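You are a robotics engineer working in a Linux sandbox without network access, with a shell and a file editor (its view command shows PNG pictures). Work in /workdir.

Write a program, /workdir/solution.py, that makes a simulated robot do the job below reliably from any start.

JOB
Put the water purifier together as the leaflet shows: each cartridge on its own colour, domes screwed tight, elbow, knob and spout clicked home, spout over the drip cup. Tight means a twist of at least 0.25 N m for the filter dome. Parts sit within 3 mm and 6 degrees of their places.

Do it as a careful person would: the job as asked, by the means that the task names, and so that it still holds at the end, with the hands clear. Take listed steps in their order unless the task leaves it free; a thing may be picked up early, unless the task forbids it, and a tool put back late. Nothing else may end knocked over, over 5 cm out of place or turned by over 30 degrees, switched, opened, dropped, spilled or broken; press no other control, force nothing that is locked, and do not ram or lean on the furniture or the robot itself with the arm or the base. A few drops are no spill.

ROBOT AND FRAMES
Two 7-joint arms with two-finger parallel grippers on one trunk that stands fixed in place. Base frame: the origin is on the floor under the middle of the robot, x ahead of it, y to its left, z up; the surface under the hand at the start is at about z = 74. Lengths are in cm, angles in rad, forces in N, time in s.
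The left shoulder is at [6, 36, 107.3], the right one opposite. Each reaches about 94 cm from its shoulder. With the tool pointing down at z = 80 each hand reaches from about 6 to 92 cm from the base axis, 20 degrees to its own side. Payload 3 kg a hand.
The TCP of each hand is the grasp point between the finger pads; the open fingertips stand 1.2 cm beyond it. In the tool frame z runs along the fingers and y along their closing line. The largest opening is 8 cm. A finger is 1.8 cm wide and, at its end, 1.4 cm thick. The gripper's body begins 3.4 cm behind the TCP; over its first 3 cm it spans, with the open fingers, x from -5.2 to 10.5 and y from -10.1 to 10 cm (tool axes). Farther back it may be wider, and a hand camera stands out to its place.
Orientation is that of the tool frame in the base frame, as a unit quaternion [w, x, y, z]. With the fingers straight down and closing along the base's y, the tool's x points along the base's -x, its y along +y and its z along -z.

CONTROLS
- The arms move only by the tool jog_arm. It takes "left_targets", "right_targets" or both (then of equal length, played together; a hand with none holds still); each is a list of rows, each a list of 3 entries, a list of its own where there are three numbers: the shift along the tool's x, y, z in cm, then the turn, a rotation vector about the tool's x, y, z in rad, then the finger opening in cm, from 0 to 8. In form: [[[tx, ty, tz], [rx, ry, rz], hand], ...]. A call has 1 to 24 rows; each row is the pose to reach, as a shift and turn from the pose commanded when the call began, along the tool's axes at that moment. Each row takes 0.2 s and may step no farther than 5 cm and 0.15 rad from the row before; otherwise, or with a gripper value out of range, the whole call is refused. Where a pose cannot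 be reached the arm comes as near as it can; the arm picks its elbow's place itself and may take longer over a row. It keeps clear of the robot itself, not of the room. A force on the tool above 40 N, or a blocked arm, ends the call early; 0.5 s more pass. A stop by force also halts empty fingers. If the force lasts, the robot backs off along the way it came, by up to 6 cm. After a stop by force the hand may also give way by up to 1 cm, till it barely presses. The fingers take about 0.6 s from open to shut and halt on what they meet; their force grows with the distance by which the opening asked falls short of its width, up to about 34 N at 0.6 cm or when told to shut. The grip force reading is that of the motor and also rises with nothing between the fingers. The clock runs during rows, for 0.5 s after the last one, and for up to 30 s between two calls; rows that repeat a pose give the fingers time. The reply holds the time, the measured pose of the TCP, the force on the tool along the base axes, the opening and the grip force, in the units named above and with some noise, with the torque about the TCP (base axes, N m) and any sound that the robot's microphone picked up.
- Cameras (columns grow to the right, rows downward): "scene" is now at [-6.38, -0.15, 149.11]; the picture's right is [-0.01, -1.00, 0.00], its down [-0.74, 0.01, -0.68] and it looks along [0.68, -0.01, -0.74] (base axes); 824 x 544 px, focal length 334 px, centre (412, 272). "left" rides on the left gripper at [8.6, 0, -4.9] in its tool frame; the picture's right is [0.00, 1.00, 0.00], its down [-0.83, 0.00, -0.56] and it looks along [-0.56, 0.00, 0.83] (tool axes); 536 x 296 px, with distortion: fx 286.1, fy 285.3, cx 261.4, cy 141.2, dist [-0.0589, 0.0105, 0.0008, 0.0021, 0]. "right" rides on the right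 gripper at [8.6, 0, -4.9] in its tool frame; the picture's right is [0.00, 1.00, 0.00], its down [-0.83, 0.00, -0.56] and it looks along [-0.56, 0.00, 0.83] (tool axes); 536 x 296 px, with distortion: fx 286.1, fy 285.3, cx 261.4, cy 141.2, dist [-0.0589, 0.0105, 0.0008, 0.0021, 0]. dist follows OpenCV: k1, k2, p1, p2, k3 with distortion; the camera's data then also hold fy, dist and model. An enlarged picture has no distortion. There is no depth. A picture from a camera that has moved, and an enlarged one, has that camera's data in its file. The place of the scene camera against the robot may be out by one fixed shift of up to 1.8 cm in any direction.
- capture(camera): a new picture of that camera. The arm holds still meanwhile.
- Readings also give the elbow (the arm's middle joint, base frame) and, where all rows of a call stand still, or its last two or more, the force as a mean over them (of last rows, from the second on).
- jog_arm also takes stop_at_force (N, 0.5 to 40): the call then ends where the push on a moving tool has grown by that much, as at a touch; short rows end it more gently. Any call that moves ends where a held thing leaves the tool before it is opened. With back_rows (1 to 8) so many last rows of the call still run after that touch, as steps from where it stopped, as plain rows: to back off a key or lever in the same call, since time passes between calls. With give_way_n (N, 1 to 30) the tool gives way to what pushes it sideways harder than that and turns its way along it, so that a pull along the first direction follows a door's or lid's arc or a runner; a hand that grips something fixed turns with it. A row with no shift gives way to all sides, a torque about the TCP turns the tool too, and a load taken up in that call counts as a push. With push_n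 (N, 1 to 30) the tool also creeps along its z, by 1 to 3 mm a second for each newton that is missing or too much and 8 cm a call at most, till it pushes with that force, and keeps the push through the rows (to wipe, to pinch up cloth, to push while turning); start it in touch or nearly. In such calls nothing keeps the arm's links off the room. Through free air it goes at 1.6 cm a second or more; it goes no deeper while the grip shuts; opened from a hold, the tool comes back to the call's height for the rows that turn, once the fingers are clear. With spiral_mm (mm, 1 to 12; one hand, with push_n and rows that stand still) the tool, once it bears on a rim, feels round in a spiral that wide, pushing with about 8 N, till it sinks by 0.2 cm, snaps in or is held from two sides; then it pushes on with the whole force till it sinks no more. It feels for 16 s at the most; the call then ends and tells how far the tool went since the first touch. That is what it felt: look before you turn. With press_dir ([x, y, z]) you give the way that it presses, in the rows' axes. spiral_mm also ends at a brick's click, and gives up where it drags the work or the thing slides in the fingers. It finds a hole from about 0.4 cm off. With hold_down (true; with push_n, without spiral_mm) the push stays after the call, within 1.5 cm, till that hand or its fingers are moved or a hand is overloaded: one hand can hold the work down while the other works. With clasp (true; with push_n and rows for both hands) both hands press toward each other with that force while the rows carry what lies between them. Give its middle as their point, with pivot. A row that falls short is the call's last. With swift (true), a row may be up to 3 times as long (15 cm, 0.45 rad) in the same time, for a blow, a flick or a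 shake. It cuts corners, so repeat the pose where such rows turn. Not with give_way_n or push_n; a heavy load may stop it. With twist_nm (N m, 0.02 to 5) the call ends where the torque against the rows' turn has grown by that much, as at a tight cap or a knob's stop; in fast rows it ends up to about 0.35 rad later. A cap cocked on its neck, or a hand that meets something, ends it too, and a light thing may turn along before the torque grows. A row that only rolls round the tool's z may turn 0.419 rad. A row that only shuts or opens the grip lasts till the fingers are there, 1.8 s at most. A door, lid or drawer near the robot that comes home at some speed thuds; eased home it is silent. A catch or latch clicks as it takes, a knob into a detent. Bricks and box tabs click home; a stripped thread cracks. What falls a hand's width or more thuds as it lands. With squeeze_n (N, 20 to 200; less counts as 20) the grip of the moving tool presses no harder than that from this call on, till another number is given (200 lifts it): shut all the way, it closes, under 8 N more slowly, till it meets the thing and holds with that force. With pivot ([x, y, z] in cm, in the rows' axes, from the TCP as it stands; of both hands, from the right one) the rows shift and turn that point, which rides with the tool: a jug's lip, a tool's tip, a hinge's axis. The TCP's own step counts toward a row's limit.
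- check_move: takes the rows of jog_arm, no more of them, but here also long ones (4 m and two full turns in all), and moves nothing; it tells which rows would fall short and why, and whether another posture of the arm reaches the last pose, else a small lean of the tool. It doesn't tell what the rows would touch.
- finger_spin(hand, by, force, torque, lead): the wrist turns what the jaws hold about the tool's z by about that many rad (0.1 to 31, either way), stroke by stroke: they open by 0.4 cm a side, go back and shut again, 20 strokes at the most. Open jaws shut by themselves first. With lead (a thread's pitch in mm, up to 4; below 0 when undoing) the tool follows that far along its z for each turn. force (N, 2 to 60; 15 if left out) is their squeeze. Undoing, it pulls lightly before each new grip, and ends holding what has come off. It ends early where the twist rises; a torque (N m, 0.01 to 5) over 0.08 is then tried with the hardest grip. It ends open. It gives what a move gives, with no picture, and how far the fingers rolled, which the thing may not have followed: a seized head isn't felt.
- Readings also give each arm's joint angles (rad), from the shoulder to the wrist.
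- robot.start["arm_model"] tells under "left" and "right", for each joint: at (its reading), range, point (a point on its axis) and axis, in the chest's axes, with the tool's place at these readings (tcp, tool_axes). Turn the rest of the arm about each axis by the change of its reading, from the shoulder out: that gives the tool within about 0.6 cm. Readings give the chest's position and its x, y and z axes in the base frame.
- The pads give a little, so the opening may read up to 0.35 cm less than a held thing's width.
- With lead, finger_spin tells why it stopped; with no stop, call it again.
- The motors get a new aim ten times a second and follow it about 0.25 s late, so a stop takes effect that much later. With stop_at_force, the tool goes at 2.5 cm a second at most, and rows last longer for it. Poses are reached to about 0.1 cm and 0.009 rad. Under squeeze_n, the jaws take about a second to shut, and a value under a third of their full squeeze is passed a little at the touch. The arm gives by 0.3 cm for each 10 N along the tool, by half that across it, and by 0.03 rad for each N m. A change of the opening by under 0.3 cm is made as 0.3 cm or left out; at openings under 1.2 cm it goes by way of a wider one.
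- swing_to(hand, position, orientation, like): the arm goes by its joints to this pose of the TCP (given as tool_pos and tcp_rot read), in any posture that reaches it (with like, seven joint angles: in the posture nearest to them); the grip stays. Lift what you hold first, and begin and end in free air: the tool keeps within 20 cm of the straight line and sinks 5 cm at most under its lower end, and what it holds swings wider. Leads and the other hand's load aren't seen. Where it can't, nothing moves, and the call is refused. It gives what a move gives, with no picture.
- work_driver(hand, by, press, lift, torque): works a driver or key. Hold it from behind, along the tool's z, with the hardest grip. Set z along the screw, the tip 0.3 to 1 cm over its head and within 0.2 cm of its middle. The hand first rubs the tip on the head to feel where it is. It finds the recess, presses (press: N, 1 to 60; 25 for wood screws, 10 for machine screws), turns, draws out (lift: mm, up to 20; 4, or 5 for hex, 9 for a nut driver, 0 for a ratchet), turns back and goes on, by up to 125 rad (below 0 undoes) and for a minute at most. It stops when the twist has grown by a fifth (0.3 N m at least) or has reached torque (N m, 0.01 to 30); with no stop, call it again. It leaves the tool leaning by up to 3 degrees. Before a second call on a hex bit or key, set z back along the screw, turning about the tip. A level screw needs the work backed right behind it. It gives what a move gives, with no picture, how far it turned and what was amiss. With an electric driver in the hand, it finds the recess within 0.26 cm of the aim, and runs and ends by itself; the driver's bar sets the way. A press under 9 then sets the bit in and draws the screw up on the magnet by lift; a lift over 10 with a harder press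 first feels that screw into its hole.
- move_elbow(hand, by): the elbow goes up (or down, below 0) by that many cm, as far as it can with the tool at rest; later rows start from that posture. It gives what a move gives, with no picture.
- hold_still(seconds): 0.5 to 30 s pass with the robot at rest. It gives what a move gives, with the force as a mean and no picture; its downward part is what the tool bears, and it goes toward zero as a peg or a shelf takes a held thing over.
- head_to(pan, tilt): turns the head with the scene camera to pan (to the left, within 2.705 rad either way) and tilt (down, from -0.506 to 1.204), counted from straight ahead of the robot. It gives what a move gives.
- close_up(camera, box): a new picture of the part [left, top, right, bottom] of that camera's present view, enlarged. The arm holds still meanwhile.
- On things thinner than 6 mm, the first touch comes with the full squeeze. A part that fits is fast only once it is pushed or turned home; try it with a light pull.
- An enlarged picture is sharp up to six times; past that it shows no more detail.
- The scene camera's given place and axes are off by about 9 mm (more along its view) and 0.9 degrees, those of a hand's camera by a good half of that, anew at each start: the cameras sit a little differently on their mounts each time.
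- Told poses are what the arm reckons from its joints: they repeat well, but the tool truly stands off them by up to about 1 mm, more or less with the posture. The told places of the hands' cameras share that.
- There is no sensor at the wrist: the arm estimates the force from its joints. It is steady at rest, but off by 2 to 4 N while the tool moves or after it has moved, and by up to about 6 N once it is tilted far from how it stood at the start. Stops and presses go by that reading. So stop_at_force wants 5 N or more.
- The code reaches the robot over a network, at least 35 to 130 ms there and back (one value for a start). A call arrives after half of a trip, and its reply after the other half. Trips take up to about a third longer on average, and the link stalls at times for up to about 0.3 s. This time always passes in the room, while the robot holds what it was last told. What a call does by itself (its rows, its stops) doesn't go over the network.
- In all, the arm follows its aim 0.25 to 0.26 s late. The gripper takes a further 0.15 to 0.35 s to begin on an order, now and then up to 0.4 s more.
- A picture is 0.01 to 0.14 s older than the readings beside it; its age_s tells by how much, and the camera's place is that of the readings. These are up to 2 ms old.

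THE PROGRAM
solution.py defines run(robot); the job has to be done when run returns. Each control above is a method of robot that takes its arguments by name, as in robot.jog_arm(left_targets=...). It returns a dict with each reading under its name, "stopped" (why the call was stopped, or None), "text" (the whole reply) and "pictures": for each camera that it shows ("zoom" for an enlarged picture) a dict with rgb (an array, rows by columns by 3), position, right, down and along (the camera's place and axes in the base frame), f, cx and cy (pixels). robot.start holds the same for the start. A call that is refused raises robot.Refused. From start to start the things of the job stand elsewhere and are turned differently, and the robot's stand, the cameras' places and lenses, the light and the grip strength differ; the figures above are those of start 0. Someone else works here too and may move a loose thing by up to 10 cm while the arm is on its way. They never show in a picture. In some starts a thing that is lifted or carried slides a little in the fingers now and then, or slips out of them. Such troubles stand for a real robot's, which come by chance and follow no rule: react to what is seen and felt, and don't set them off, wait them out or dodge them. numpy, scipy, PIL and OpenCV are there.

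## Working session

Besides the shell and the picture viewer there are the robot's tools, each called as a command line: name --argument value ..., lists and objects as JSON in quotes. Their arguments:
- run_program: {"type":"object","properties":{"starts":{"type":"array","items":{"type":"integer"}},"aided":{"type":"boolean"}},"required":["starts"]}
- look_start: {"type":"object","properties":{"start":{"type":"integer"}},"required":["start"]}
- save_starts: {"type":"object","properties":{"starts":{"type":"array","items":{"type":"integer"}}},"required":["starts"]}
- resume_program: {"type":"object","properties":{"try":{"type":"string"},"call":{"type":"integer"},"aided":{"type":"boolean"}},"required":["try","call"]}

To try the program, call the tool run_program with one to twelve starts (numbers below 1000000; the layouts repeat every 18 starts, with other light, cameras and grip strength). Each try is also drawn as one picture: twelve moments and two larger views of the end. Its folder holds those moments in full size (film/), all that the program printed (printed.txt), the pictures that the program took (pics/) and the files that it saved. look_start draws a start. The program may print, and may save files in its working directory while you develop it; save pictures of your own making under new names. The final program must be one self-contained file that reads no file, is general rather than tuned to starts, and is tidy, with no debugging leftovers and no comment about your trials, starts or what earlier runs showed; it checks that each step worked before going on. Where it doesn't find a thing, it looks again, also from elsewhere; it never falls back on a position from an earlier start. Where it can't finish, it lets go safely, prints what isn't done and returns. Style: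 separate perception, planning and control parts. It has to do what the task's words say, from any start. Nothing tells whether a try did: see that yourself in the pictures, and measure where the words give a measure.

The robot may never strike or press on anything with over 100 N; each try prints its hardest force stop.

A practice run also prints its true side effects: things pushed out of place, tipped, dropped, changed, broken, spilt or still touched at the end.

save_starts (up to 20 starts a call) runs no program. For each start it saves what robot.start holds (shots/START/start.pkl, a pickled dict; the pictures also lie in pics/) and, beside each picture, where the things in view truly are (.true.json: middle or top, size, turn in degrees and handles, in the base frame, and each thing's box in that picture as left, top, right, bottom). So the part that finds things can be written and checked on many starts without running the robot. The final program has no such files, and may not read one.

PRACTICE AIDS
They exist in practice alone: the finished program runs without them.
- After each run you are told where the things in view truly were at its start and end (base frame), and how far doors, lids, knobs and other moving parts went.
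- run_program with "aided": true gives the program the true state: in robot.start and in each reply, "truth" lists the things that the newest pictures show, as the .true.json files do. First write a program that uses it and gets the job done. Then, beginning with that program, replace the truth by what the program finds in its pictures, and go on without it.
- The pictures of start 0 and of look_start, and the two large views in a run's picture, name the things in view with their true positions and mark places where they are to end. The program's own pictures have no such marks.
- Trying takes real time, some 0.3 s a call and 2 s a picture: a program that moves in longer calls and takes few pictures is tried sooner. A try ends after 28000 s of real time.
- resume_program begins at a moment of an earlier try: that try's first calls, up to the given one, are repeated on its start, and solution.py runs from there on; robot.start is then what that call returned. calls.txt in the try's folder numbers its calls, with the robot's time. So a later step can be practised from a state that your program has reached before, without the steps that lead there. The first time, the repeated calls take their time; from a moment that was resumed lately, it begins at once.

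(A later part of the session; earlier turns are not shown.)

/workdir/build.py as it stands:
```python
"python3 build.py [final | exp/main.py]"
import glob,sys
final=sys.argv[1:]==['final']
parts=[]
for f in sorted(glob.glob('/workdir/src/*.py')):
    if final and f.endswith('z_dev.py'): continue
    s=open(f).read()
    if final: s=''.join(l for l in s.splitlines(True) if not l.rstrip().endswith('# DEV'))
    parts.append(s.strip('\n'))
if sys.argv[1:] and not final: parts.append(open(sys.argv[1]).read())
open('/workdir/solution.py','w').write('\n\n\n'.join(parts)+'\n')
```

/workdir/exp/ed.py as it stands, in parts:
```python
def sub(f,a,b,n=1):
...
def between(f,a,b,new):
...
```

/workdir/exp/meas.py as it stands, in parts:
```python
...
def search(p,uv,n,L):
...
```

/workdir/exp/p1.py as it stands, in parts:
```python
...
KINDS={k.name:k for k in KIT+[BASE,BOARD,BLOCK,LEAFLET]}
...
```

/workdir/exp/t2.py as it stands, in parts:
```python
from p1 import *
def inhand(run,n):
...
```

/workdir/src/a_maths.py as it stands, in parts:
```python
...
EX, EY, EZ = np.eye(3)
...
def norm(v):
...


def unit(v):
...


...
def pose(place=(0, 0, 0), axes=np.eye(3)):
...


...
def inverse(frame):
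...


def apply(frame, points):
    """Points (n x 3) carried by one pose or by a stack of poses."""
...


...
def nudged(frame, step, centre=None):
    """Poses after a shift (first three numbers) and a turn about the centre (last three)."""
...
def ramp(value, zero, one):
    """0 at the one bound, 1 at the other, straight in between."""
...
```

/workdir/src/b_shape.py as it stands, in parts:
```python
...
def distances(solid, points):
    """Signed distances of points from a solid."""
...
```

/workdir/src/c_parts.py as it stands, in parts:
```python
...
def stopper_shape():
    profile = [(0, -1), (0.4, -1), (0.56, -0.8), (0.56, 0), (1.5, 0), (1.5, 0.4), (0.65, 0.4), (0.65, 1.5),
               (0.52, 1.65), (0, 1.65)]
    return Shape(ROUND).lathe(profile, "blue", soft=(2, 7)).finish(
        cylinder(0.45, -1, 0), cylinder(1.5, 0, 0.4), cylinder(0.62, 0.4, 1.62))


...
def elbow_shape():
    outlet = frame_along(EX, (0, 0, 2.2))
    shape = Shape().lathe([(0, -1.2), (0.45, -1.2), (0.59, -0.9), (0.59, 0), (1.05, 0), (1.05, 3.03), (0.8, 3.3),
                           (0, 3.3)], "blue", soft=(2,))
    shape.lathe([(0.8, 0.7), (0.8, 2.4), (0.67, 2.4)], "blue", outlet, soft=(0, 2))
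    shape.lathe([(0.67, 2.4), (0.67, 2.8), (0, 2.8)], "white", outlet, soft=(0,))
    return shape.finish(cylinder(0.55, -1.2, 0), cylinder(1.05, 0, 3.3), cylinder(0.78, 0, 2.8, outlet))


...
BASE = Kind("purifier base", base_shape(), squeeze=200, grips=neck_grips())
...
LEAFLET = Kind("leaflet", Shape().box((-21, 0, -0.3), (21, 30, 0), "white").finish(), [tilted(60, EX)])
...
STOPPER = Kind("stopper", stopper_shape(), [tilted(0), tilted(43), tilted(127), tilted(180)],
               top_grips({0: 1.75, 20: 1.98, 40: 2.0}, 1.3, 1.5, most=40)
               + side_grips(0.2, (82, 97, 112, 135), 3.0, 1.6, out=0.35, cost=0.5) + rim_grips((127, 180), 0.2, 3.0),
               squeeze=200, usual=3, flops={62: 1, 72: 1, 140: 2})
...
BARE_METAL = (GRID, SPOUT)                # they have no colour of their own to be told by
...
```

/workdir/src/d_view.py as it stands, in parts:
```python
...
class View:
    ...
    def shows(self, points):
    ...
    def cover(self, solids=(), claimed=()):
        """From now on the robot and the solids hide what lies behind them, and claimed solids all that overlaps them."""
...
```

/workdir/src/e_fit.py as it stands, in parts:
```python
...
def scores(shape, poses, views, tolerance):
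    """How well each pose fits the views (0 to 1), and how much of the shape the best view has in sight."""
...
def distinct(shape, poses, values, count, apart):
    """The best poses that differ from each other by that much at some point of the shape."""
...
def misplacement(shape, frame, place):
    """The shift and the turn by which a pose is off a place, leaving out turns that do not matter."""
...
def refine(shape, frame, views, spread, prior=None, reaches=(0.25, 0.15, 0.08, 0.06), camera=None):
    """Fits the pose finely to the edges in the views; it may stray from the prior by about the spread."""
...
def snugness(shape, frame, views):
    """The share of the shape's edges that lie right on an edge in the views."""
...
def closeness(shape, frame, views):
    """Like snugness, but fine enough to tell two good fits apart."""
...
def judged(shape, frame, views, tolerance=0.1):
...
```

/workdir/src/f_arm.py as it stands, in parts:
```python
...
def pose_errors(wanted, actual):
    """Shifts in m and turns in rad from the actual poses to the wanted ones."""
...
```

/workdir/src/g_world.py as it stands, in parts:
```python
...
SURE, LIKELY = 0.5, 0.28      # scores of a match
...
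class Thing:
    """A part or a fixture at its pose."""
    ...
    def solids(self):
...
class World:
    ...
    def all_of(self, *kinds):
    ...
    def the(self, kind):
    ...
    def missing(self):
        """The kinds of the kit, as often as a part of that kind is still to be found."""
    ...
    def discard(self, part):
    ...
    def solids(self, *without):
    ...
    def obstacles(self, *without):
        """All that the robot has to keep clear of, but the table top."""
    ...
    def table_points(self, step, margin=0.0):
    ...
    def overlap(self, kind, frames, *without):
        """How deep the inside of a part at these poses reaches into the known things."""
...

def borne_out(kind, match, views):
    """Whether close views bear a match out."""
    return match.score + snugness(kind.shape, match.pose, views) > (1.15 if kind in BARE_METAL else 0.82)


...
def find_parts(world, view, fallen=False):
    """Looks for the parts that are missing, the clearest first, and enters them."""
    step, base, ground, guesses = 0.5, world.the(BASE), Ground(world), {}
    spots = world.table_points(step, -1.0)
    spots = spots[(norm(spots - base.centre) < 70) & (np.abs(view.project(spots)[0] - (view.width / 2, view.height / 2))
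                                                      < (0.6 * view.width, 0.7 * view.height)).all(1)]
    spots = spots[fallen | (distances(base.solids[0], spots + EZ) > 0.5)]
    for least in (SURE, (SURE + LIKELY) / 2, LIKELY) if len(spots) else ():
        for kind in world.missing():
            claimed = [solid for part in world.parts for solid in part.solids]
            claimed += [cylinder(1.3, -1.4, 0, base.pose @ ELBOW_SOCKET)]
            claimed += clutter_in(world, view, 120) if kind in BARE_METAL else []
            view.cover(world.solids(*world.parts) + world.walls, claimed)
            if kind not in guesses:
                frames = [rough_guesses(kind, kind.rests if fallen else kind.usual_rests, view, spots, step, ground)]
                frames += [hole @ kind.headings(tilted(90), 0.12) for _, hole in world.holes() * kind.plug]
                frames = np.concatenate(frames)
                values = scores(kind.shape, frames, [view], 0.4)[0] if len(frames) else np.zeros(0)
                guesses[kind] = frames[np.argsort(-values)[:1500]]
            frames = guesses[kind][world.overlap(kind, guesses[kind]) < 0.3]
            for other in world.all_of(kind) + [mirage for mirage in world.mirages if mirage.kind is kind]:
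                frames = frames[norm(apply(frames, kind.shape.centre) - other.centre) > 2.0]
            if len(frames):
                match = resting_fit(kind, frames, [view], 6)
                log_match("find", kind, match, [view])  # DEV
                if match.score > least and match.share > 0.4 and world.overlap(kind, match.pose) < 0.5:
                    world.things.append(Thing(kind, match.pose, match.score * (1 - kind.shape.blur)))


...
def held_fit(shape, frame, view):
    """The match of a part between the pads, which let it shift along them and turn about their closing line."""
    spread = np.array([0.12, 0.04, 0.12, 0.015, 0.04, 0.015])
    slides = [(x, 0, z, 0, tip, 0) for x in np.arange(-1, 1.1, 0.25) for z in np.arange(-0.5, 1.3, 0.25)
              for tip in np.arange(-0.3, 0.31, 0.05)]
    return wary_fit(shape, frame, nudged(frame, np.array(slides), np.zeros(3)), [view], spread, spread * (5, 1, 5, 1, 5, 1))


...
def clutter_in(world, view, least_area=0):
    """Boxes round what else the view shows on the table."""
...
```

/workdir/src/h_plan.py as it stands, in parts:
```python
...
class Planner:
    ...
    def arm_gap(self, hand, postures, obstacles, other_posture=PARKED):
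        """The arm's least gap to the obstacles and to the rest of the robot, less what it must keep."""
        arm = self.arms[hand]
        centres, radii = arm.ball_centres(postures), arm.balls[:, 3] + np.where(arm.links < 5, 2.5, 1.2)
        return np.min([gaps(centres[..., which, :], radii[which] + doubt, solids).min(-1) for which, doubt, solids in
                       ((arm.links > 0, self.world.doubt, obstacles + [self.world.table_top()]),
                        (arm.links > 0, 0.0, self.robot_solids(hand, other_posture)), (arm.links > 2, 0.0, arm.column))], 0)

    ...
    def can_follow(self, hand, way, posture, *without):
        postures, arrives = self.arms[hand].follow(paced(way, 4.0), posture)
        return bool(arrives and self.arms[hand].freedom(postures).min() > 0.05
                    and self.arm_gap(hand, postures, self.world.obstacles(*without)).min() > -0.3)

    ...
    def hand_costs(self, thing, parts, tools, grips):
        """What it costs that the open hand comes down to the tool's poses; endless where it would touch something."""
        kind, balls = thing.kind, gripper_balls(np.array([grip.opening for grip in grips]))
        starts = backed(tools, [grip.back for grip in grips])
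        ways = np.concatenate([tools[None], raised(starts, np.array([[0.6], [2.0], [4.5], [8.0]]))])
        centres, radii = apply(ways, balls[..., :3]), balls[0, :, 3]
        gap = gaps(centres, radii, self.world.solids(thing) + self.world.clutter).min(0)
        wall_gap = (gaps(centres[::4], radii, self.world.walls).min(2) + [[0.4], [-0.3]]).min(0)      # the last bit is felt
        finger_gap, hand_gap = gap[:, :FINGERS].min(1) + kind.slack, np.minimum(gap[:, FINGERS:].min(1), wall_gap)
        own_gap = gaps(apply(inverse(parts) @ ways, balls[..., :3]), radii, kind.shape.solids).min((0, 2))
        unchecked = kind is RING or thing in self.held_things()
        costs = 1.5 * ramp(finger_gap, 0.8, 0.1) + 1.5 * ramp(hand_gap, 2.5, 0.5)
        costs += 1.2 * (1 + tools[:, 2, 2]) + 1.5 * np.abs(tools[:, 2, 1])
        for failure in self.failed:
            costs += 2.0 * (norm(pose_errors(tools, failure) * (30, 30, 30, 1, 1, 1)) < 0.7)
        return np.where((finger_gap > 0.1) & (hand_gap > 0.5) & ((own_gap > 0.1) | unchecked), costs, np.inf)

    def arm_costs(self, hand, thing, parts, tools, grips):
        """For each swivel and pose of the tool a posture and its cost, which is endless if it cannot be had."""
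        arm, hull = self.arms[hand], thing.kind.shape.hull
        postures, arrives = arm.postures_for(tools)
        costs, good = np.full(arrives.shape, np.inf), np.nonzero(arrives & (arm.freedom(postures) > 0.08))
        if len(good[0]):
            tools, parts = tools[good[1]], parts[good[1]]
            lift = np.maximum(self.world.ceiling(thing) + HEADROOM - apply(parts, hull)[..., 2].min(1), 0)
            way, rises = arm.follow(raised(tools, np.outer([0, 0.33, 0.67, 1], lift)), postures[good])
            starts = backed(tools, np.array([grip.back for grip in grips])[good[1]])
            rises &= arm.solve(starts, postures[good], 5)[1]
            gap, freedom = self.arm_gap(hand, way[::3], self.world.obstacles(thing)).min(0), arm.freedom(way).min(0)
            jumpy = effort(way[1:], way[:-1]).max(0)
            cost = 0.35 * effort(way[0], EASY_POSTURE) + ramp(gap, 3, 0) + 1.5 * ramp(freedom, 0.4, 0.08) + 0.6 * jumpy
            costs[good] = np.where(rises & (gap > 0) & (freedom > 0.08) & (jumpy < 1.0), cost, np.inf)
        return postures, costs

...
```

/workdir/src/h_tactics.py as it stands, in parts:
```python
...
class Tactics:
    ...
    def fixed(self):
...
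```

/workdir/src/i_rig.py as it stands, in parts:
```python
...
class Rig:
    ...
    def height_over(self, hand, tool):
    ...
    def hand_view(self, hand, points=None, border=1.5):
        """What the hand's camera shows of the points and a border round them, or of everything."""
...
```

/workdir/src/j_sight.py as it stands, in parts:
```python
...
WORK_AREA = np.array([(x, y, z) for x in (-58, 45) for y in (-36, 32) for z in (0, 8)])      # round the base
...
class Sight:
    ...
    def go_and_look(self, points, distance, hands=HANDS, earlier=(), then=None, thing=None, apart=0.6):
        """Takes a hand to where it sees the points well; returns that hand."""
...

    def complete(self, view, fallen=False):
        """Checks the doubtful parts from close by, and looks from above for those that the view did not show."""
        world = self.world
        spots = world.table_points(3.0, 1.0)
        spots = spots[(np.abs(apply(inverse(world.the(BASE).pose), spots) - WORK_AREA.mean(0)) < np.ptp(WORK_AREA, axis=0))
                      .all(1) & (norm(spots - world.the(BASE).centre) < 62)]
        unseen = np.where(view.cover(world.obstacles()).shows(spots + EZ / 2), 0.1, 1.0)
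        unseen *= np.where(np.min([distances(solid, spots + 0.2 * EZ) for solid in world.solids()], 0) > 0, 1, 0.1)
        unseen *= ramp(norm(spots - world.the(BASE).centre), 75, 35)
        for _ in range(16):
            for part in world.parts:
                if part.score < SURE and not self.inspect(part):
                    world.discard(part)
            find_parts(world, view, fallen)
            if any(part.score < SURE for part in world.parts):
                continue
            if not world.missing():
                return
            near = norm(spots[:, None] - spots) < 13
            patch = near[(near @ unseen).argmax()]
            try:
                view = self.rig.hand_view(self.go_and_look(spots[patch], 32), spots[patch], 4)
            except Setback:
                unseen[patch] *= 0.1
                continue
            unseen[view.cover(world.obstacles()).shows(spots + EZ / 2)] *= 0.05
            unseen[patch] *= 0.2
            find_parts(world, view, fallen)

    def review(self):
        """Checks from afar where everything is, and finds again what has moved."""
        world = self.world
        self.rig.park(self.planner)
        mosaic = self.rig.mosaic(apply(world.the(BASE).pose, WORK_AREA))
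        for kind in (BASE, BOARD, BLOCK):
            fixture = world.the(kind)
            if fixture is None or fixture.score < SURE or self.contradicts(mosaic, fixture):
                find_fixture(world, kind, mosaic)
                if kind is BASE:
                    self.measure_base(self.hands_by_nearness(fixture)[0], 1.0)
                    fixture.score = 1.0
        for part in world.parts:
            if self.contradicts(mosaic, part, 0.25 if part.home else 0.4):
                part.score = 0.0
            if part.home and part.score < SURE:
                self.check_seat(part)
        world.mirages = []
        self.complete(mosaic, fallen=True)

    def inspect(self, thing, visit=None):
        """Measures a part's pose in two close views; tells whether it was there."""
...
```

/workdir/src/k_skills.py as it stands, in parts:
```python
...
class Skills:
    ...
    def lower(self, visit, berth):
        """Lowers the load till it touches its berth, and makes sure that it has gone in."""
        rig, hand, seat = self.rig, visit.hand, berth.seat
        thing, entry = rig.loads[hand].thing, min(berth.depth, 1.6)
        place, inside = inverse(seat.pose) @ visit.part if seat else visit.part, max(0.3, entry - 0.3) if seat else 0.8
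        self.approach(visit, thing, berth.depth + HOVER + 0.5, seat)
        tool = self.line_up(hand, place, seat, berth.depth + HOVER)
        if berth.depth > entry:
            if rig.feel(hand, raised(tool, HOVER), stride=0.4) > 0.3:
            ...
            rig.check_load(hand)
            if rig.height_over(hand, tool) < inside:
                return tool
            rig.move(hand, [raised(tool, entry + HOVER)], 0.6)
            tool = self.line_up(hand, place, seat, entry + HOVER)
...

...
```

```bash
cd /workdir/exp && cat > ih.py <<'EOF'
"benchmark of held_fit on the saved in-hand views: ih.py variant[,variant] [kind regex]"
from t2 import *
import re
def cases():
    out=[]
    for f in sorted(glob.glob('/workdir/runs/03[4-9]_start*/log.txt')):
        run=f.split('/')[-2]; cur=None
        for l in open(f):
            if m:=re.search(r'PLAN .* \| (.*?) [\d.]+ (left|right) grip (\d+) .* (carry|goal|\()',l): cur=(KINDS[m[1]],int(m[3])); k=0
            if 'SETBACK' in l: cur=None
            if (m:=re.search(r'in hand #(\d+) .* (\[.*?\]) tilt (\d+) moved',l)) and cur and cur[1]<len(cur[0].grips):
                T=inverse(cur[0].grips[cur[1]].frame); k+=1
                if k<=2 and norm(apply(T,cur[0].shape.centre)-eval(m[2]))<1: out.append((run,int(m[1]),*cur))
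    return out
def make(los,spreadk=5):
    def fit(shape, frame, view):
        spread = np.array([0.12, 0.04, 0.12, 0.015, 0.04, 0.015]); views=[view]
        slides = [(x, 0, z, 0, tip, 0) for x in np.arange(-1, 1.1, 0.25) for z in np.arange(-0.5, 1.3, 0.25) for tip in np.arange(-0.3, 0.31, 0.05)]
        guesses=nudged(frame, np.array(slides), np.zeros(3)); widest=spread*(spreadk,1,spreadk,1,5,1); expected=frame
        starts = distinct(shape, guesses, scores(shape, guesses, views, 0.15)[0], 8, 0.3)
        fits = [refine(shape, expected, views, spread)] + [refine(shape, start, views, widest, expected) for start in (expected, *starts)]
        ray=unit(apply(frame,shape.centre)-view.eye); offs=[misplacement(shape, fit, expected) for fit in fits]
        worths = [closeness(shape, fit, views) - 0.06 * norm(o * (1, 1, 1, 5, 5, 5))-los*abs(o[:3]@ray) for fit,o in zip(fits,offs)]
        worths[0] += 0.07
        return judged(shape, fits[np.argmax(worths)], views)
    return fit
V=dict(cur=held_fit,l2=make(.2),l4=make(.4),s2=make(0,2),s2l2=make(.2,2))
if __name__=='__main__':
    C=[c for c in cases() if re.search(sys.argv[2] if len(sys.argv)>2 else '',c[2].name)]; rng=np.random.default_rng(0); R={}
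    by={}
    for c in C: by.setdefault((c[2].name.split()[-1],c[3]),[]).append(c)
    for (name,gi),cs in sorted(by.items()):
        for run,n,kind,gi in cs[-8:]:
            v=inhand(run,n); T=inverse(kind.grips[gi].frame); sh=kind.shape
            d=pickle.load(open(f'/workdir/runs/{run}/v/{n:03d}.pkl','rb')); down=-d['tool'][d['cam']][2,:3]*(1,0,1)
            E=nudged(T,-np.r_[down*rng.uniform(.2,.6),0,rng.normal()*.07,0],np.zeros(3))
            for k in sys.argv[1].split(','):
                for tag,e in (('still',T),('slid',E)):
                    o=misplacement(sh,V[k](sh,e,v).pose,T); R.setdefault((name,tag,k),[]).append((norm(o[:3]),57*norm(o[3:]),gi))
    for key,r in sorted(R.items()):
        r=np.array(r); print(*key,len(r),'mean %.2f p90 %.2f max %.2f | %.1f %.1f %.1f'%(r[:,0].mean(),np.percentile(r[:,0],90),r[:,0].max(),r[:,1].mean(),np.percentile(r[:,1],90),r[:,1].max()),'bad',Counter(r[r[:,0]>.3,2].astype(int).tolist()).most_common())
EOF
export OMP_NUM_THREADS=1 OPENBLAS_NUM_THREADS=1; (time python3 ih.py cur,l2,s2,s2l2 "stopper|knob|dome|elbow" > /tmp/a.txt 2>&1 &  python3 ih.py cur,l2,s2,s2l2 "ring|cartridge|cup|grid|spout" > /tmp/b.txt 2>&1; wait); cat /tmp/a.txt /tmp/b.txt
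```

```text
dome slid cur 69 mean 0.23 p90 0.56 max 0.83 | 1.7 5.1 8.3 bad [(7, 7), (5, 2), (8, 2), (19, 2), (22, 2), (11, 1), (29, 1), (54, 1)]
dome slid l2 69 mean 0.28 p90 0.66 max 0.94 | 2.0 5.4 8.3 bad [(7, 7), (8, 4), (22, 3), (5, 2), (6, 2), (19, 2), (0, 1), (4, 1), (11, 1), (29, 1), (54, 1)]
dome slid s2 69 mean 0.25 p90 0.67 max 0.94 | 2.0 4.3 10.0 bad [(7, 7), (8, 3), (5, 2), (6, 2), (19, 2), (22, 2), (11, 1), (29, 1)]
dome slid s2l2 69 mean 0.28 p90 0.67 max 0.94 | 2.1 5.2 10.1 bad [(7, 7), (8, 3), (22, 3), (5, 2), (6, 2), (0, 1), (4, 1), (11, 1), (19, 1), (29, 1), (54, 1)]
dome still cur 69 mean 0.13 p90 0.27 max 0.51 | 0.6 1.0 2.1 bad [(7, 4), (8, 1), (19, 1), (22, 1)]
dome still l2 69 mean 0.12 p90 0.19 max 0.51 | 0.6 1.0 2.1 bad [(7, 3), (19, 1), (22, 1)]
dome still s2 69 mean 0.12 p90 0.26 max 0.42 | 0.6 1.0 2.1 bad [(7, 4), (8, 1), (19, 1), (22, 1)]
dome still s2l2 69 mean 0.11 p90 0.19 max 0.38 | 0.6 1.1 2.1 bad [(7, 2), (8, 1), (19, 1), (22, 1)]
elbow slid cur 42 mean 0.11 p90 0.22 max 0.28 | 1.5 3.4 7.5 bad []
elbow slid l2 42 mean 0.14 p90 0.25 max 0.56 | 1.7 2.7 16.6 bad [(78, 1), (82, 1)]
elbow slid s2 42 mean 0.12 p90 0.21 max 0.27 | 1.6 4.8 7.5 bad []
elbow slid s2l2 42 mean 0.13 p90 0.24 max 0.56 | 1.9 4.8 19.9 bad [(82, 1)]
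elbow still cur 42 mean 0.08 p90 0.13 max 0.29 | 0.7 1.0 2.1 bad []
elbow still l2 42 mean 0.08 p90 0.12 max 0.29 | 0.6 1.0 2.1 bad []
elbow still s2 42 mean 0.08 p90 0.13 max 0.28 | 0.7 1.0 1.9 bad []
elbow still s2l2 42 mean 0.08 p90 0.12 max 0.28 | 0.6 1.0 1.9 bad []
knob slid cur 21 mean 0.25 p90 0.42 max 0.62 | 1.4 3.1 3.6 bad [(4, 2), (0, 1), (3, 1)]
knob slid l2 21 mean 0.24 p90 0.42 max 0.62 | 1.4 3.1 3.6 bad [(4, 2), (0, 1), (3, 1)]
knob slid s2 21 mean 0.26 p90 0.42 max 0.62 | 1.5 3.1 3.9 bad [(4, 3), (0, 1), (3, 1)]
knob slid s2l2 21 mean 0.25 p90 0.42 max 0.62 | 1.3 2.7 4.0 bad [(4, 3), (3, 1)]
knob still cur 21 mean 0.14 p90 0.25 max 0.45 | 0.6 1.2 1.5 bad [(4, 1)]
knob still l2 21 mean 0.12 p90 0.17 max 0.27 | 0.7 1.4 2.3 bad []
knob still s2 21 mean 0.12 p90 0.17 max 0.26 | 0.7 1.4 2.3 bad []
knob still s2l2 21 mean 0.12 p90 0.17 max 0.26 | 0.7 1.4 2.3 bad []
stopper slid cur 44 mean 0.20 p90 0.46 max 0.99 | 2.1 6.3 11.4 bad [(3, 4), (0, 3), (4, 1), (6, 1)]
stopper slid l2 44 mean 0.22 p90 0.46 max 0.54 | 1.9 4.0 11.4 bad [(3, 6), (0, 3), (1, 1), (4, 1), (6, 1)]
stopper slid s2 44 mean 0.16 p90 0.44 max 0.49 | 1.4 2.7 9.3 bad [(3, 6), (4, 1), (6, 1)]
stopper slid s2l2 44 mean 0.18 p90 0.44 max 0.49 | 1.7 2.9 9.3 bad [(3, 6), (1, 1), (4, 1), (6, 1)]
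stopper still cur 44 mean 0.07 p90 0.11 max 0.26 | 0.7 1.3 2.0 bad []
stopper still l2 44 mean 0.06 p90 0.09 max 0.14 | 0.6 1.2 1.6 bad []
stopper still s2 44 mean 0.06 p90 0.10 max 0.16 | 0.7 1.2 1.7 bad []
stopper still s2l2 44 mean 0.06 p90 0.09 max 0.14 | 0.6 1.2 1.6 bad []
cartridge slid cur 27 mean 0.30 p90 0.63 max 0.66 | 0.7 1.3 2.4 bad [(1, 5), (0, 3), (2, 3), (4, 1)]
cartridge slid l2 27 mean 0.33 p90 0.52 max 0.64 | 0.7 1.1 2.4 bad [(0, 5), (1, 5), (2, 4), (4, 1)]
cartridge slid s2 27 mean 0.33 p90 0.62 max 0.64 | 0.8 1.4 2.4 bad [(0, 5), (1, 4), (2, 4), (4, 1)]
cartridge slid s2l2 27 mean 0.35 p90 0.62 max 0.64 | 0.7 1.3 2.4 bad [(0, 5), (1, 5), (2, 5), (4, 1)]
cartridge still cur 27 mean 0.09 p90 0.13 max 0.20 | 0.6 0.9 1.3 bad []
cartridge still l2 27 mean 0.09 p90 0.13 max 0.20 | 0.6 0.9 1.3 bad []
cartridge still s2 27 mean 0.09 p90 0.13 max 0.20 | 0.6 0.9 1.3 bad []
cartridge still s2l2 27 mean 0.09 p90 0.13 max 0.20 | 0.6 0.9 1.3 bad []
cup slid cur 18 mean 0.10 p90 0.18 max 0.31 | 1.1 2.4 4.4 bad [(0, 1)]
cup slid l2 18 mean 0.10 p90 0.18 max 0.31 | 1.1 2.4 4.4 bad [(0, 1)]
cup slid s2 18 mean 0.10 p90 0.18 max 0.31 | 1.1 2.4 4.4 bad [(0, 1)]
cup slid s2l2 18 mean 0.10 p90 0.18 max 0.31 | 1.1 2.4 4.4 bad [(0, 1)]
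cup still cur 18 mean 0.06 p90 0.10 max 0.12 | 0.6 0.9 1.0 bad []
cup still l2 18 mean 0.06 p90 0.10 max 0.12 | 0.6 0.9 1.0 bad []
cup still s2 18 mean 0.06 p90 0.10 max 0.12 | 0.6 0.9 1.0 bad []
cup still s2l2 18 mean 0.06 p90 0.10 max 0.12 | 0.6 0.9 1.0 bad []
grid slid cur 10 mean 0.14 p90 0.31 max 0.32 | 1.3 2.3 6.5 bad [(2, 2)]
grid slid l2 10 mean 0.15 p90 0.33 max 0.37 | 1.0 1.8 2.0 bad [(2, 2)]
grid slid s2 10 mean 0.12 p90 0.24 max 0.33 | 0.8 1.7 1.9 bad [(2, 1)]
grid slid s2l2 10 mean 0.16 p90 0.34 max 0.37 | 0.9 1.7 1.9 bad [(2, 2)]
grid still cur 10 mean 0.11 p90 0.23 max 0.32 | 0.8 1.7 1.7 bad [(2, 1)]
grid still l2 10 mean 0.11 p90 0.23 max 0.32 | 0.8 1.7 1.7 bad [(2, 1)]
grid still s2 10 mean 0.11 p90 0.23 max 0.31 | 0.8 1.7 1.7 bad [(2, 1)]
grid still s2l2 10 mean 0.11 p90 0.23 max 0.31 | 0.8 1.7 1.7 bad [(2, 1)]
ring slid cur 16 mean 0.26 p90 0.36 max 0.57 | 1.0 1.5 3.5 bad [(0, 2), (3, 2)]
ring slid l2 16 mean 0.29 p90 0.52 max 0.57 | 1.1 1.8 3.5 bad [(3, 3), (0, 2)]
ring slid s2 16 mean 0.20 p90 0.30 max 0.57 | 1.5 3.7 4.2 bad [(0, 1), (3, 1)]
ring slid s2l2 16 mean 0.26 p90 0.56 max 0.59 | 1.7 3.7 4.1 bad [(3, 3), (0, 2)]
ring still cur 16 mean 0.17 p90 0.22 max 0.23 | 0.9 1.3 1.7 bad []
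ring still l2 16 mean 0.17 p90 0.22 max 0.23 | 0.9 1.3 1.7 bad []
ring still s2 16 mean 0.16 p90 0.21 max 0.23 | 0.9 1.3 1.7 bad []
ring still s2l2 16 mean 0.16 p90 0.21 max 0.23 | 0.9 1.3 1.7 bad []
spout slid cur 32 mean 0.31 p90 0.57 max 0.99 | 2.5 6.3 8.7 bad [(0, 3), (1, 3), (8, 3), (2, 1), (9, 1), (10, 1), (15, 1)]
spout slid l2 32 mean 0.39 p90 0.57 max 1.09 | 2.5 7.2 7.8 bad [(1, 5), (0, 4), (8, 4), (2, 2), (9, 1), (10, 1), (15, 1), (48, 1)]
spout slid s2 32 mean 0.34 p90 0.57 max 0.99 | 2.2 6.0 8.4 bad [(0, 4), (1, 4), (8, 4), (2, 2), (10, 1), (15, 1)]
spout slid s2l2 32 mean 0.36 p90 0.57 max 1.12 | 2.6 7.2 10.0 bad [(1, 5), (8, 4), (0, 3), (2, 2), (10, 1), (15, 1)]
spout still cur 32 mean 0.11 p90 0.25 max 0.56 | 0.9 1.7 4.7 bad [(9, 2)]
spout still l2 32 mean 0.08 p90 0.12 max 0.27 | 0.7 1.3 2.2 bad []
spout still s2 32 mean 0.09 p90 0.13 max 0.27 | 0.9 1.5 6.2 bad []
spout still s2l2 32 mean 0.08 p90 0.13 max 0.27 | 0.8 1.5 2.2 bad []
real	3m59.815s
user	3m56.563s
sys	0m0.349s
```

```bash
cd /workdir/exp && ./t <<'EOF'
from ed import *
sub('g_world.py','spread * (5, 1, 5, 1, 5, 1)','spread * (2, 1, 2, 1, 5, 1)')
sub('c_parts.py','"blue", soft=(2, 7))','"blue", soft=(2,))')
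sub('k_skills.py','''            if rig.height_over(hand, tool) < inside:
                return tool
''','''            may_stick = attempt and thing.kind is STOPPER        # it would pull its cartridge up with it
            if rig.height_over(hand, tool) < inside or may_stick:
                return tool
''')
sub('h_plan.py','(arm.links > 2, 0.0, arm.column)','(arm.links > 2, -1.5, arm.column)')
sub('h_plan.py','self.world.obstacles(*without)).min() > -0.3)','self.world.obstacles(*without)).min() > -0.7)')
sub('h_plan.py','self.arm_gap(hand, way[::3], self','self.arm_gap(hand, way, self')
sub('h_plan.py','costs += 2.0 * (norm(pose_errors(tools, failure) * (30, 30, 30, 1, 1, 1)) < 0.7)','costs += np.interp(norm(pose_errors(tools, failure) * (30, 30, 30, 1, 1, 1)), (0.1, 0.2, 0.6, 0.8), (5, 2, 2, 0))')
EOF
export OMP_NUM_THREADS=1 OPENBLAS_NUM_THREADS=1; python3 ih.py cur stopper; sed -n '/def cover/,/^    def edge_map/p' ../src/d_view.py; ./t <<'EOF'
from t2 import *
T=inverse(STOPPER.grips[3].frame)
for n in (150,153,155,157,159):
    print(misplacement(STOPPER.shape,held_fit(STOPPER.shape,T,inhand('036_start97',n)).pose,T).round(2))
EOF
```

```text
stopper slid cur 44 mean 0.12 p90 0.21 max 0.58 | 1.0 1.6 7.1 bad [(3, 3), (0, 1)]
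stopper still cur 44 mean 0.07 p90 0.10 max 0.13 | 0.6 1.1 1.6 bad []
    def cover(self, solids=(), claimed=()):
        """From now on the robot and the solids hide what lies behind them, and claimed solids all that overlaps them."""
        self.depth[:] = self.body_depth
        for solid in solids:
            window, depths = self.layer(solid)
            np.minimum(self.depth[window], depths, out=self.depth[window])
        for solid in claimed:
            window, depths = self.layer(solid)
            self.depth[window][np.isfinite(depths)] = 0
        return self


def stitched(whole, tiles):
    """Enlarged pictures of one view joined into one, each brought to the exposure of the whole."""
    zoom = tiles[0]["f"] / whole["f"]
    corners = np.array([[-tile["cx"], -tile["cy"]] for tile in tiles])
    origin = corners.min(0)
    width, height = (corners.max(0) - origin).astype(int) + tiles[0]["rgb"].shape[1::-1]

    def warped(picture, scale, border):
        shift = -origin - scale * np.array([picture["cx"], picture["cy"]]) + (scale - 1) / 2
        matrix = np.column_stack([np.eye(2) * scale, shift])
        return cv2.warpAffine(np.asarray(picture["rgb"]), matrix, (width, height), borderMode=border)

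    joined = warped(whole, zoom, cv2.BORDER_REPLICATE)
    reference = joined.copy()
    for tile, corner in zip(tiles, corners):
        left, top = np.ceil(corner - origin).astype(int) + 2
        window = np.s_[top:top + tile["rgb"].shape[0] - 5, left:left + tile["rgb"].shape[1] - 5]
        part = warped(tile, tile["f"] / tiles[0]["f"], cv2.BORDER_REPLICATE)[window]
        gain = np.median((reference[window][::5, ::5].sum(-1) + 1.0) / (part[::5, ::5].sum(-1) + 1.0))
        joined[window] = cv2.convertScaleAbs(part, alpha=gain)
    return dict(tiles[0], rgb=joined, cx=-origin[0], cy=-origin[1])
[-0.05 -0.03  0.02 -0.   -0.   -0.  ]
[-0.03 -0.01  0.03 -0.    0.01 -0.  ]
[-0.05 -0.01 -0.   -0.   -0.   -0.  ]
[-0.03 -0.03 -0.   -0.    0.   -0.  ]
[-0.15 -0.02 -0.06 -0.   -0.12 -0.  ]
```

```bash
cd /workdir/exp && ./t <<'EOF'
import glob,re,numpy as np
# finds of grid/spout: true if a later good inspect lies within 2 cm
for kind in ('drip grid','spout'):
    T=[];F=[];TI=[];FI=[]
    for f in sorted(glob.glob('/workdir/runs/03[4-9]_start*/log.txt')):
        L=[(m[1],float(m[2]),float(m[3]),np.array(eval(m[4])),int(m[5])) for l in open(f) if (m:=re.search(r'(find|inspect) #\d+ %s ([\d.]+) sh[\d.]+ sn([\d.]+) e\d+ (\[.*?\]) tilt (\d+)'%kind,l))]
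        good=[c for t,s,n,c,_ in L if t=='inspect' and s+n>1.25]
        for t,s,n,c,ti in L:
            ok=any(np.linalg.norm(c-g)<2 for g in good)
            if s>.28: {('find',True):T,('find',False):F,('inspect',True):TI,('inspect',False):FI}[t,ok].append((round(s+n,2),s,n,ti,f[18:-8]))
    print(kind,'true finds',len(T),sorted(T)[:8]); print('false finds',len(F),sorted(F)[::-1][:14]); print('true insp',len(TI),sorted(TI)[:5]); print('false insp',sorted(FI)[::-1][:5])
EOF
```

```text
drip grid true finds 15 [(1.15, 0.45, 0.7, 0, 'start92'), (1.17, 0.47, 0.7, 0, 'start92'), (1.19, 0.44, 0.75, 177, 'start91'), (1.2, 0.42, 0.78, 0, 'start54'), (1.21, 0.41, 0.8, 0, 'start72'), (1.23, 0.45, 0.78, 0, 'start83'), (1.23, 0.45, 0.78, 0, 'start83'), (1.25, 0.45, 0.8, 1, 'start72')]
false finds 79 [(1.58, 0.75, 0.83, 0, 'start97'), (1.51, 0.73, 0.78, 0, 'start63'), (1.42, 0.73, 0.69, 0, 'start62'), (1.36, 0.52, 0.84, 44, 'start91'), (1.3, 0.51, 0.79, 44, 'start91'), (1.24, 0.51, 0.73, 0, 'start81'), (1.22, 0.34, 0.88, 34, 'start55'), (1.19, 0.33, 0.86, 34, 'start55'), (1.19, 0.33, 0.86, 34, 'start55'), (1.15, 0.34, 0.81, 139, 'start55'), (1.14, 0.29, 0.85, 140, 'start55'), (1.1, 0.48, 0.62, 48, 'start70'), (1.09, 0.5, 0.59, 143, 'start91'), (1.05, 0.5, 0.55, 142, 'start91')]
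true insp 29 [(1.07, 0.55, 0.52, 1, 'start91'), (1.19, 0.51, 0.68, 54, 'start70'), (1.24, 0.53, 0.71, 59, 'start70'), (1.24, 0.62, 0.62, 1, 'start72'), (1.25, 0.63, 0.62, 1, 'start91')]
false insp [(1.21, 0.52, 0.69, 54, 'start70'), (1.2, 0.45, 0.75, 129, 'start55'), (1.15, 0.44, 0.71, 76, 'start70'), (1.14, 0.42, 0.72, 55, 'start70'), (1.1, 0.4, 0.7, 130, 'start55')]
spout true finds 16 [(1.37, 0.59, 0.78, 99, 'start72'), (1.42, 0.61, 0.81, 84, 'start97'), (1.44, 0.65, 0.79, 100, 'start55'), (1.45, 0.59, 0.86, 100, 'start54'), (1.46, 0.68, 0.78, 85, 'start87'), (1.5, 0.69, 0.81, 99, 'start70'), (1.55, 0.69, 0.86, 81, 'start93'), (1.57, 0.65, 0.92, 100, 'start76')]
false finds 1 [(1.59, 0.74, 0.85, 99, 'start62')]
true insp 32 [(1.44, 0.7, 0.74, 87, 'start87'), (1.48, 0.7, 0.78, 111, 'start93'), (1.5, 0.73, 0.77, 99, 'start93'), (1.51, 0.68, 0.83, 86, 'start87'), (1.51, 0.71, 0.8, 99, 'start54')]
false insp []
```

```bash
cd /workdir/exp && grep -n "blur" ../src/c_parts.py | cut -c1-120; ./t <<'EOF'
from ed import *
sub('g_world.py','''def borne_out(kind, match, views):
    """Whether close views bear a match out."""
    return match.score + snugness(kind.shape, match.pose, views) > (1.15 if kind in BARE_METAL else 0.82)
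''','''def borne_out(kind, match, views, slack=0.0):
    """Whether the views bear a match out. Bare metal that does not stand upright is easily seen where there is none."""
    least = 1.15 if kind in BARE_METAL and match.pose[2, 2] < 0.95 else 0.82
    return match.score + snugness(kind.shape, match.pose, views) > least - slack
''')
sub('g_world.py','''            claimed += clutter_in(world, view, 120) if kind in BARE_METAL else []
''','''            if kind in BARE_METAL:
                claimed += clutter_in(world, view, 120) + [solid for each in world.all_of(LEAFLET) for solid in each.solids]
''')
sub('g_world.py','''                if match.score > least and match.share > 0.4 and world.overlap(kind, match.pose) < 0.5:
                    world.things.append(Thing(kind, match.pose, match.score * (1 - kind.shape.blur)))
''','''                if match.score < least or match.share < 0.4 or world.overlap(kind, match.pose) > 0.5:
                    continue
                if kind not in BARE_METAL:
                    world.things.append(Thing(kind, match.pose, match.score))
                elif borne_out(kind, match, [view], 0.2):
                    world.things.append(Thing(kind, match.pose, LIKELY))
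''')
between('j_sight.py','    def complete(self, view, fallen=False):','    def review(self):','''    def verify(self):
        """Checks the doubtful parts from close by; tells whether all of them were there."""
        count = len(self.world.parts)
        for part in self.world.parts:
            if part.score < SURE and not self.inspect(part):
                self.world.discard(part)
        return len(self.world.parts) == count

    def complete(self, view, fallen=False):
        """Enters the missing parts that the view shows, and looks from above for the rest."""
        world, base = self.world, self.world.the(BASE)
        spots = world.table_points(3.0, 1.0)
        spots = spots[(np.abs(apply(inverse(base.pose), spots) - WORK_AREA.mean(0)) < np.ptp(WORK_AREA, axis=0)).all(1)
                      & (norm(spots - base.centre) < 62)]
        unseen = np.where(view.cover(world.obstacles()).shows(spots + EZ / 2), 0.1, 1.0)
        unseen *= np.where(np.min([distances(solid, spots + 0.2 * EZ) for solid in world.solids()], 0) > 0, 1, 0.1)
        unseen *= ramp(norm(spots - base.centre), 75, 35)
        near = norm(spots[:, None] - spots) < 13
        for _ in range(14):
            for _ in range(3):
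                find_parts(world, view, fallen)
                if self.verify():
                    break
            if not world.missing():
                return
            patch = near[(near @ unseen).argmax()]
            with suppress(Setback):
                view = self.rig.hand_view(self.go_and_look(spots[patch], 32), spots[patch], 4)
                unseen[view.cover(world.obstacles()).shows(spots + EZ / 2)] *= 0.05
            unseen[patch] *= 0.2

''')
EOF
sed -n '/    def verify/,/    def inspect/p' ../src/j_sight.py | tail -32; cat all6.sh; cat ed.py
```

```text
21:    shape = Shape(blur=0.15).box((-14.85, -9.35, 0), (14.85, 9.35, DECK), "deck", sharp=False)
113:    shape = Shape(blur=0.3).lathe([(0, -1.2), (0.4, -1.2), (0.55, -0.9), (0.55, 0), (2.1, 0), (2.1, 0.32), (1.15, 0.
                find_parts(world, view, fallen)
                if self.verify():
                    break
            if not world.missing():
                return
            patch = near[(near @ unseen).argmax()]
            with suppress(Setback):
                view = self.rig.hand_view(self.go_and_look(spots[patch], 32), spots[patch], 4)
                unseen[view.cover(world.obstacles()).shows(spots + EZ / 2)] *= 0.05
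            unseen[patch] *= 0.2

    def review(self):
        """Checks from afar where everything is, and finds again what has moved."""
        world = self.world
        self.rig.park(self.planner)
        mosaic = self.rig.mosaic(apply(world.the(BASE).pose, WORK_AREA))
        for kind in (BASE, BOARD, BLOCK):
            fixture = world.the(kind)
            if fixture is None or fixture.score < SURE or self.contradicts(mosaic, fixture):
                find_fixture(world, kind, mosaic)
                if kind is BASE:
                    self.measure_base(self.hands_by_nearness(fixture)[0], 1.0)
                    fixture.score = 1.0
        for part in world.parts:
            if self.contradicts(mosaic, part, 0.25 if part.home else 0.4):
                part.score = 0.0
            if part.home and part.score < SURE:
                self.check_seat(part)
        world.mirages = []
        self.complete(mosaic, fallen=True)

    def inspect(self, thing, visit=None):
export OMP_NUM_THREADS=1 OPENBLAS_NUM_THREADS=1; cd /workdir/exp
python3 v6.py "range(0,18,2)" /workdir/pics/a.png > /tmp/a.txt 2>&1 &
python3 v6.py "range(1,18,2)" /workdir/pics/b.png > /tmp/b.txt 2>&1; wait; cat /tmp/a.txt /tmp/b.txt
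def sub(f,a,b,n=1):
    f='/workdir/src/'+f if '/' not in f else f
    s=open(f).read(); assert s.count(a)>=1,(f,a); open(f,'w').write(s.replace(a,b) if n==0 else s.replace(a,b,n))
def between(f,a,b,new):
    f='/workdir/src/'+f if '/' not in f else f
    s=open(f).read(); i=s.index(a); j=s.index(b,i) if b else len(s); open(f,'w').write(s[:i]+new+s[j:])
```

```bash
cd /workdir && grep "PLAN\|SETBACK" runs/036_start93/log.txt | grep -B1 -A2 SETBACK | cut -c1-150; echo; grep "PLAN\|SETBACK\|inspect\|find\|watch" runs/036_start92/log.txt | grep -B4 -A6 SETBACK | cut -c1-150; grep -h "screwed\|twist" runs/036_start9[1238]/log.txt | grep -v jog_a | grep -B1 screwed | grep -v "^--" | cut -c6-50 | paste - - | head -14
```

```text
 405 PLAN sealing ring | sealing ring 2.4 left grip 0 lean 0 carry goal clock 197.9
 433 SETBACK the left hand was stopped on its way: stopped in row 15 (left hand): the held thing left the tool; the commanded pose is now the measured
 467 PLAN sealing ring | sealing ring 2.0 right grip 0 lean 0 carry goal clock 236.1
 520 PLAN sealing ring | sealing ring 2.2 right grip 3 lean 1 carry goal clock 269.2
--
1054 PLAN filter dome | filter dome 1.0 right grip 0 lean 0 carry goal clock 540.5
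1079 SETBACK the right hand did not get where it should (stopped in row 4 (right hand): the held thing left the tool; the commanded pose is now the me
1143 PLAN filter dome | filter dome 0.9 right grip 0 lean 0 carry goal clock 589.0
1619 PLAN filter dome | filter dome 11.7 right grip 12 lean 15 carry ([36.1, 14.5, 76.8], None) clock 737.2
--
2190 PLAN filter dome | filter dome 12.4 right grip 32 lean 1 carry ([36.1, 14.5, 76.8], None) clock 969.5
2224 SETBACK the right hand was stopped on its way: stopped in row 18 (right hand): the held thing left the tool; the commanded pose is now the measur
2279 PLAN filter dome | filter dome 5.6 left grip 4 lean 55 carry ([36.7, 18.5, 74.0], None) clock 1020.7
2350 PLAN filter dome | filter dome 0.9 right grip 0 lean 0 carry goal clock 1065.5
--
3205 PLAN spout | spout 15.2 left grip 46 lean 15 carry ([68.3, 34.5, 76.1], None) clock 1419.1
3221 SETBACK the left hand did not get where it should (stopped in row 6 (left hand): the held thing left the tool; the commanded pose is now the meas
3299 PLAN spout | spout 14.9 left grip 48 lean 13 carry ([61.9, 28.6, 76.1], None) clock 1474.4
3345 PLAN spout | spout 8.0 left grip 2 lean 44 carry ([59.7, 14.1, 76.2], 'block') clock 1509.1
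3364 SETBACK the left hand did not get where it should (stopped in row 8 (left hand): the held thing left the tool; the commanded pose is now the meas
3430 PLAN spout | spout 7.8 left grip 10 lean 44 carry ([66.3, 15.2, 76.2], 'block') clock 1567.1
3488 PLAN spout | spout 2.3 left grip 8 lean 0 carry goal clock 1611.7

1975 inspect #215 filter dome 0.60 sh1.00 sn0.64 e9856889 [78.5, -44.42, 76.75] tilt 91 
1981 PLAN filter dome | filter dome 11.5 right grip 12 lean 1 carry ([59.1, 16.5, 76.8], None) clock 870.0
2047 inspect #223 filter dome 0.09 sh1.00 sn0.33 e3100358 [51.48, 15.08, 76.81] tilt 90 
2049 watch 224 filter dome 0.05
2049 SETBACK the filter dome is not where it was
2081 inspect #227 filter dome 0.07 sh1.00 sn0.30 e1015238 [51.42, 17.63, 76.8] tilt 89 
2090 find #227 filter dome 0.43 sh1.00 sn0.85 e6564579 [53.02, 12.51, 76.79] tilt 91 
2090 find #227 filter dome 0.44 sh1.00 sn0.85 e6565579 [53.0, 12.5, 76.81] tilt 91 
2107 inspect #229 filter dome 0.43 sh1.00 sn0.63 e6565679 [52.96, 12.44, 76.8] tilt 90 
2115 inspect #231 filter dome 0.51 sh1.00 sn0.59 e7776769 [53.01, 12.41, 76.78] tilt 91 
2118 PLAN filter dome | filter dome 6.3 left grip 8 lean 31 carry ([53.2, 16.6, 74.0], None) clock 946.3
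twist 0.75 38.1	screwed 0.91 of 0.85 True
twist 1.02 37.2	screwed 0.91 of 0.88 True
twist 0.67 38.0	screwed 0.92 of 0.80 True
twist 0.58 35.7	screwed 0.91 of 0.90 True
twist 0.54 36.4	screwed 0.90 of 0.89 True
twist 0.54 36.2	screwed 0.93 of 0.90 True
twist 1.03 29.1	screwed 1.06 of 0.84 True
twist 0.61 29.2	screwed 0.91 of 0.84 True
twist 0.6 28.7	screwed 0.91 of 0.88 True
twist 0.88 37.7	screwed 0.94 of 0.92 True
twist 0.6 38.0	screwed 0.93 of 0.92 True
twist 0.58 37.2	screwed 0.93 of 0.91 True
```

```bash
cd /workdir && python3 build.py && python3 -c "import solution"
free -m; cat exp/mc.py | cut -c1-200
```

```text
               total        used        free      shared  buff/cache   available
Mem:            3984         408        3347          13         483        3576
Swap:              0           0           0
"Monte-Carlo of the tactics: mc.py layouts seeds ; seed 0 = no troubles"
from p1 import *
def free(W,t,T,g=0.2):
    h=apply(T,t.kind.shape.hull); return gaps(h,0.,W.obstacles(t)).min()>g and W.inset(h).min()>0.5 and not (abs((l:=apply(inverse(W.the(LEAFLET).pose),h))[:,0]).min()<22 and l[:,2].min()<0) and all(g
def mc(n,seed,given=None):
    W=world_of(n); W.paint={0:'white',1:'black',2:'orange'}; S=State(); P=Planner(W,S); TT=Tactics(W,P); out=[]; t0=time.time(); N=0; worst=0
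    rng=np.random.default_rng(seed*100+n)
    if n==1: W.things+=[Thing(GRID,pose((20.2,-61.3,74))),Thing(STOPPER,pose((21,-44,74))@STOPPER.rests[0])]
    for i,k in enumerate(W.missing()): W.things.append(Thing(k,W.the(BASE).pose@pose((-12-8*i,-25.5,0))@k.rests[0]))
    W.clutter=[b for b in W.clutter if min(distances(b,t.centre) for t in W.parts)>1]
    if seed:
        for t in W.parts: t.pose=nudged(t.pose,np.r_[rng.normal(size=2)*.12,0,0,0,rng.normal()*.015],t.centre)
        W.walls[0]=W.walls[0]._replace(frame=W.walls[0].frame@pose((0,rng.normal()*.2,0)))
    ev={rng.integers(0,17):'move',rng.integers(0,17):'move',rng.integers(0,17):'drop'} if seed else {}
    if given: W,P,TT=given; S=P.state; ev={}; first=TT.open_steps()[0]
    for si,step in enumerate(TT.steps):
        if given and step is not first: continue
        s=step.kind.name[-5:]+':'; plain=True
        if si in ev:
            t=TT.loose(step.kind)[0] if rng.random()<.7 or ev[si]=='drop' else TT.loose()[rng.integers(len(TT.loose()))]
            for _ in range(200):
                if ev[si]=='move': a=rng.random()*6.3; T=pose(rng.uniform(4,10)*np.array([np.cos(a),np.sin(a),0]))@t.pose; T=raised(T,74-apply(T,t.kind.shape.hull)[:,2].min())
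                else: c=t.centre+rng.random()*(W.the(BASE).centre-t.centre)+rng.normal(size=3)*7; T=pose((*c[:2],74))@spin(rng.random()*6.3)@t.kind.rests[rng.integers(len(t.kind.rests))]
                if free(W,t,T) and not (ev[si]=='move' and t.kind.plug and abs(t.pose[2,2])>.9): t.pose=T; s+='(%s %s)'%(ev[si],t.kind.name[-5:]); break
        for k in range(20):
            goal=TT.goal_of(step); t1=time.time(); m=TT.next_move(step,goal); worst=max(worst,time.time()-t1)
            if m is None or k==19:
                t=TT.loose(step.kind)[0]; plain=False
                if not given: pickle.dump(dict(things=[(x.kind.name,x.pose) for x in W.things],homes=[x.home and [y is x.home for y in TT.steps].index(True) for x in W.things],table=W.table,bounds=W.t
                s+='%s#%d(picks %d ends %d at %s tilt %d)'%('LOOP' if m else 'FAIL',si,len(P.picks(t)),len(P.visits(t,goal.release[None],[g for g in t.kind.grips if g.final])[0]),t.centre.round(),180-
            t,pick,b=m.thing,m.visit,m.berth; N+=1; S.q[pick.hand]=pick.posture; S.busy_hand=pick.hand
            if t.kind is not step.kind: s+='[%s]'%t.kind.name[-5:]; plain=False
            if m.skill=='roll_out': s+='~%d'%lean(pick.tool); t.pose=blend(t.pose,b.rest,[rng.uniform(.35,.7)])[0]; plain=False; P.failed.append(pick.tool); continue
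            if m.skill=='drag': s+='DRAG%d/%.0f'%(lean(pick.tool),norm(b.rest[:3,3]-t.pose[:3,3])); t.pose=b.rest; plain=False; continue
            if t.kind is BASE: s+='HAUL%.1f'%norm(b.rest[:3,3]-t.pose[:3,3]); W.move(t,b.rest); continue
            s+='%s%d%s'%(pick.hand[0],lean(pick.tool),'' if b is goal else 'H' if b.seat else 'T')
            if b is goal: break
            t.pose=b.rest
        t.pose=goal.rest; t.home=step
        if not plain or k>2 or given: out.append(s)
    print(n,seed,'%.0fs max%.0f %dm'%(time.time()-t0,worst,N),' '.join(out),flush=True)
if __name__=='__main__':
    os.makedirs('/workdir/runs/mc',exist_ok=True)
    if sys.argv[1]=='again':
        for f in sorted(glob.glob('/workdir/runs/mc/*.pkl'))[int(sys.argv[2])::2]: print(f[17:],end=' '); mc(0,0,end('mc',f.split('/')[-1]))
        sys.exit()
    for seed in eval(sys.argv[2]):
        for n in eval(sys.argv[1]): mc(n,seed)
```

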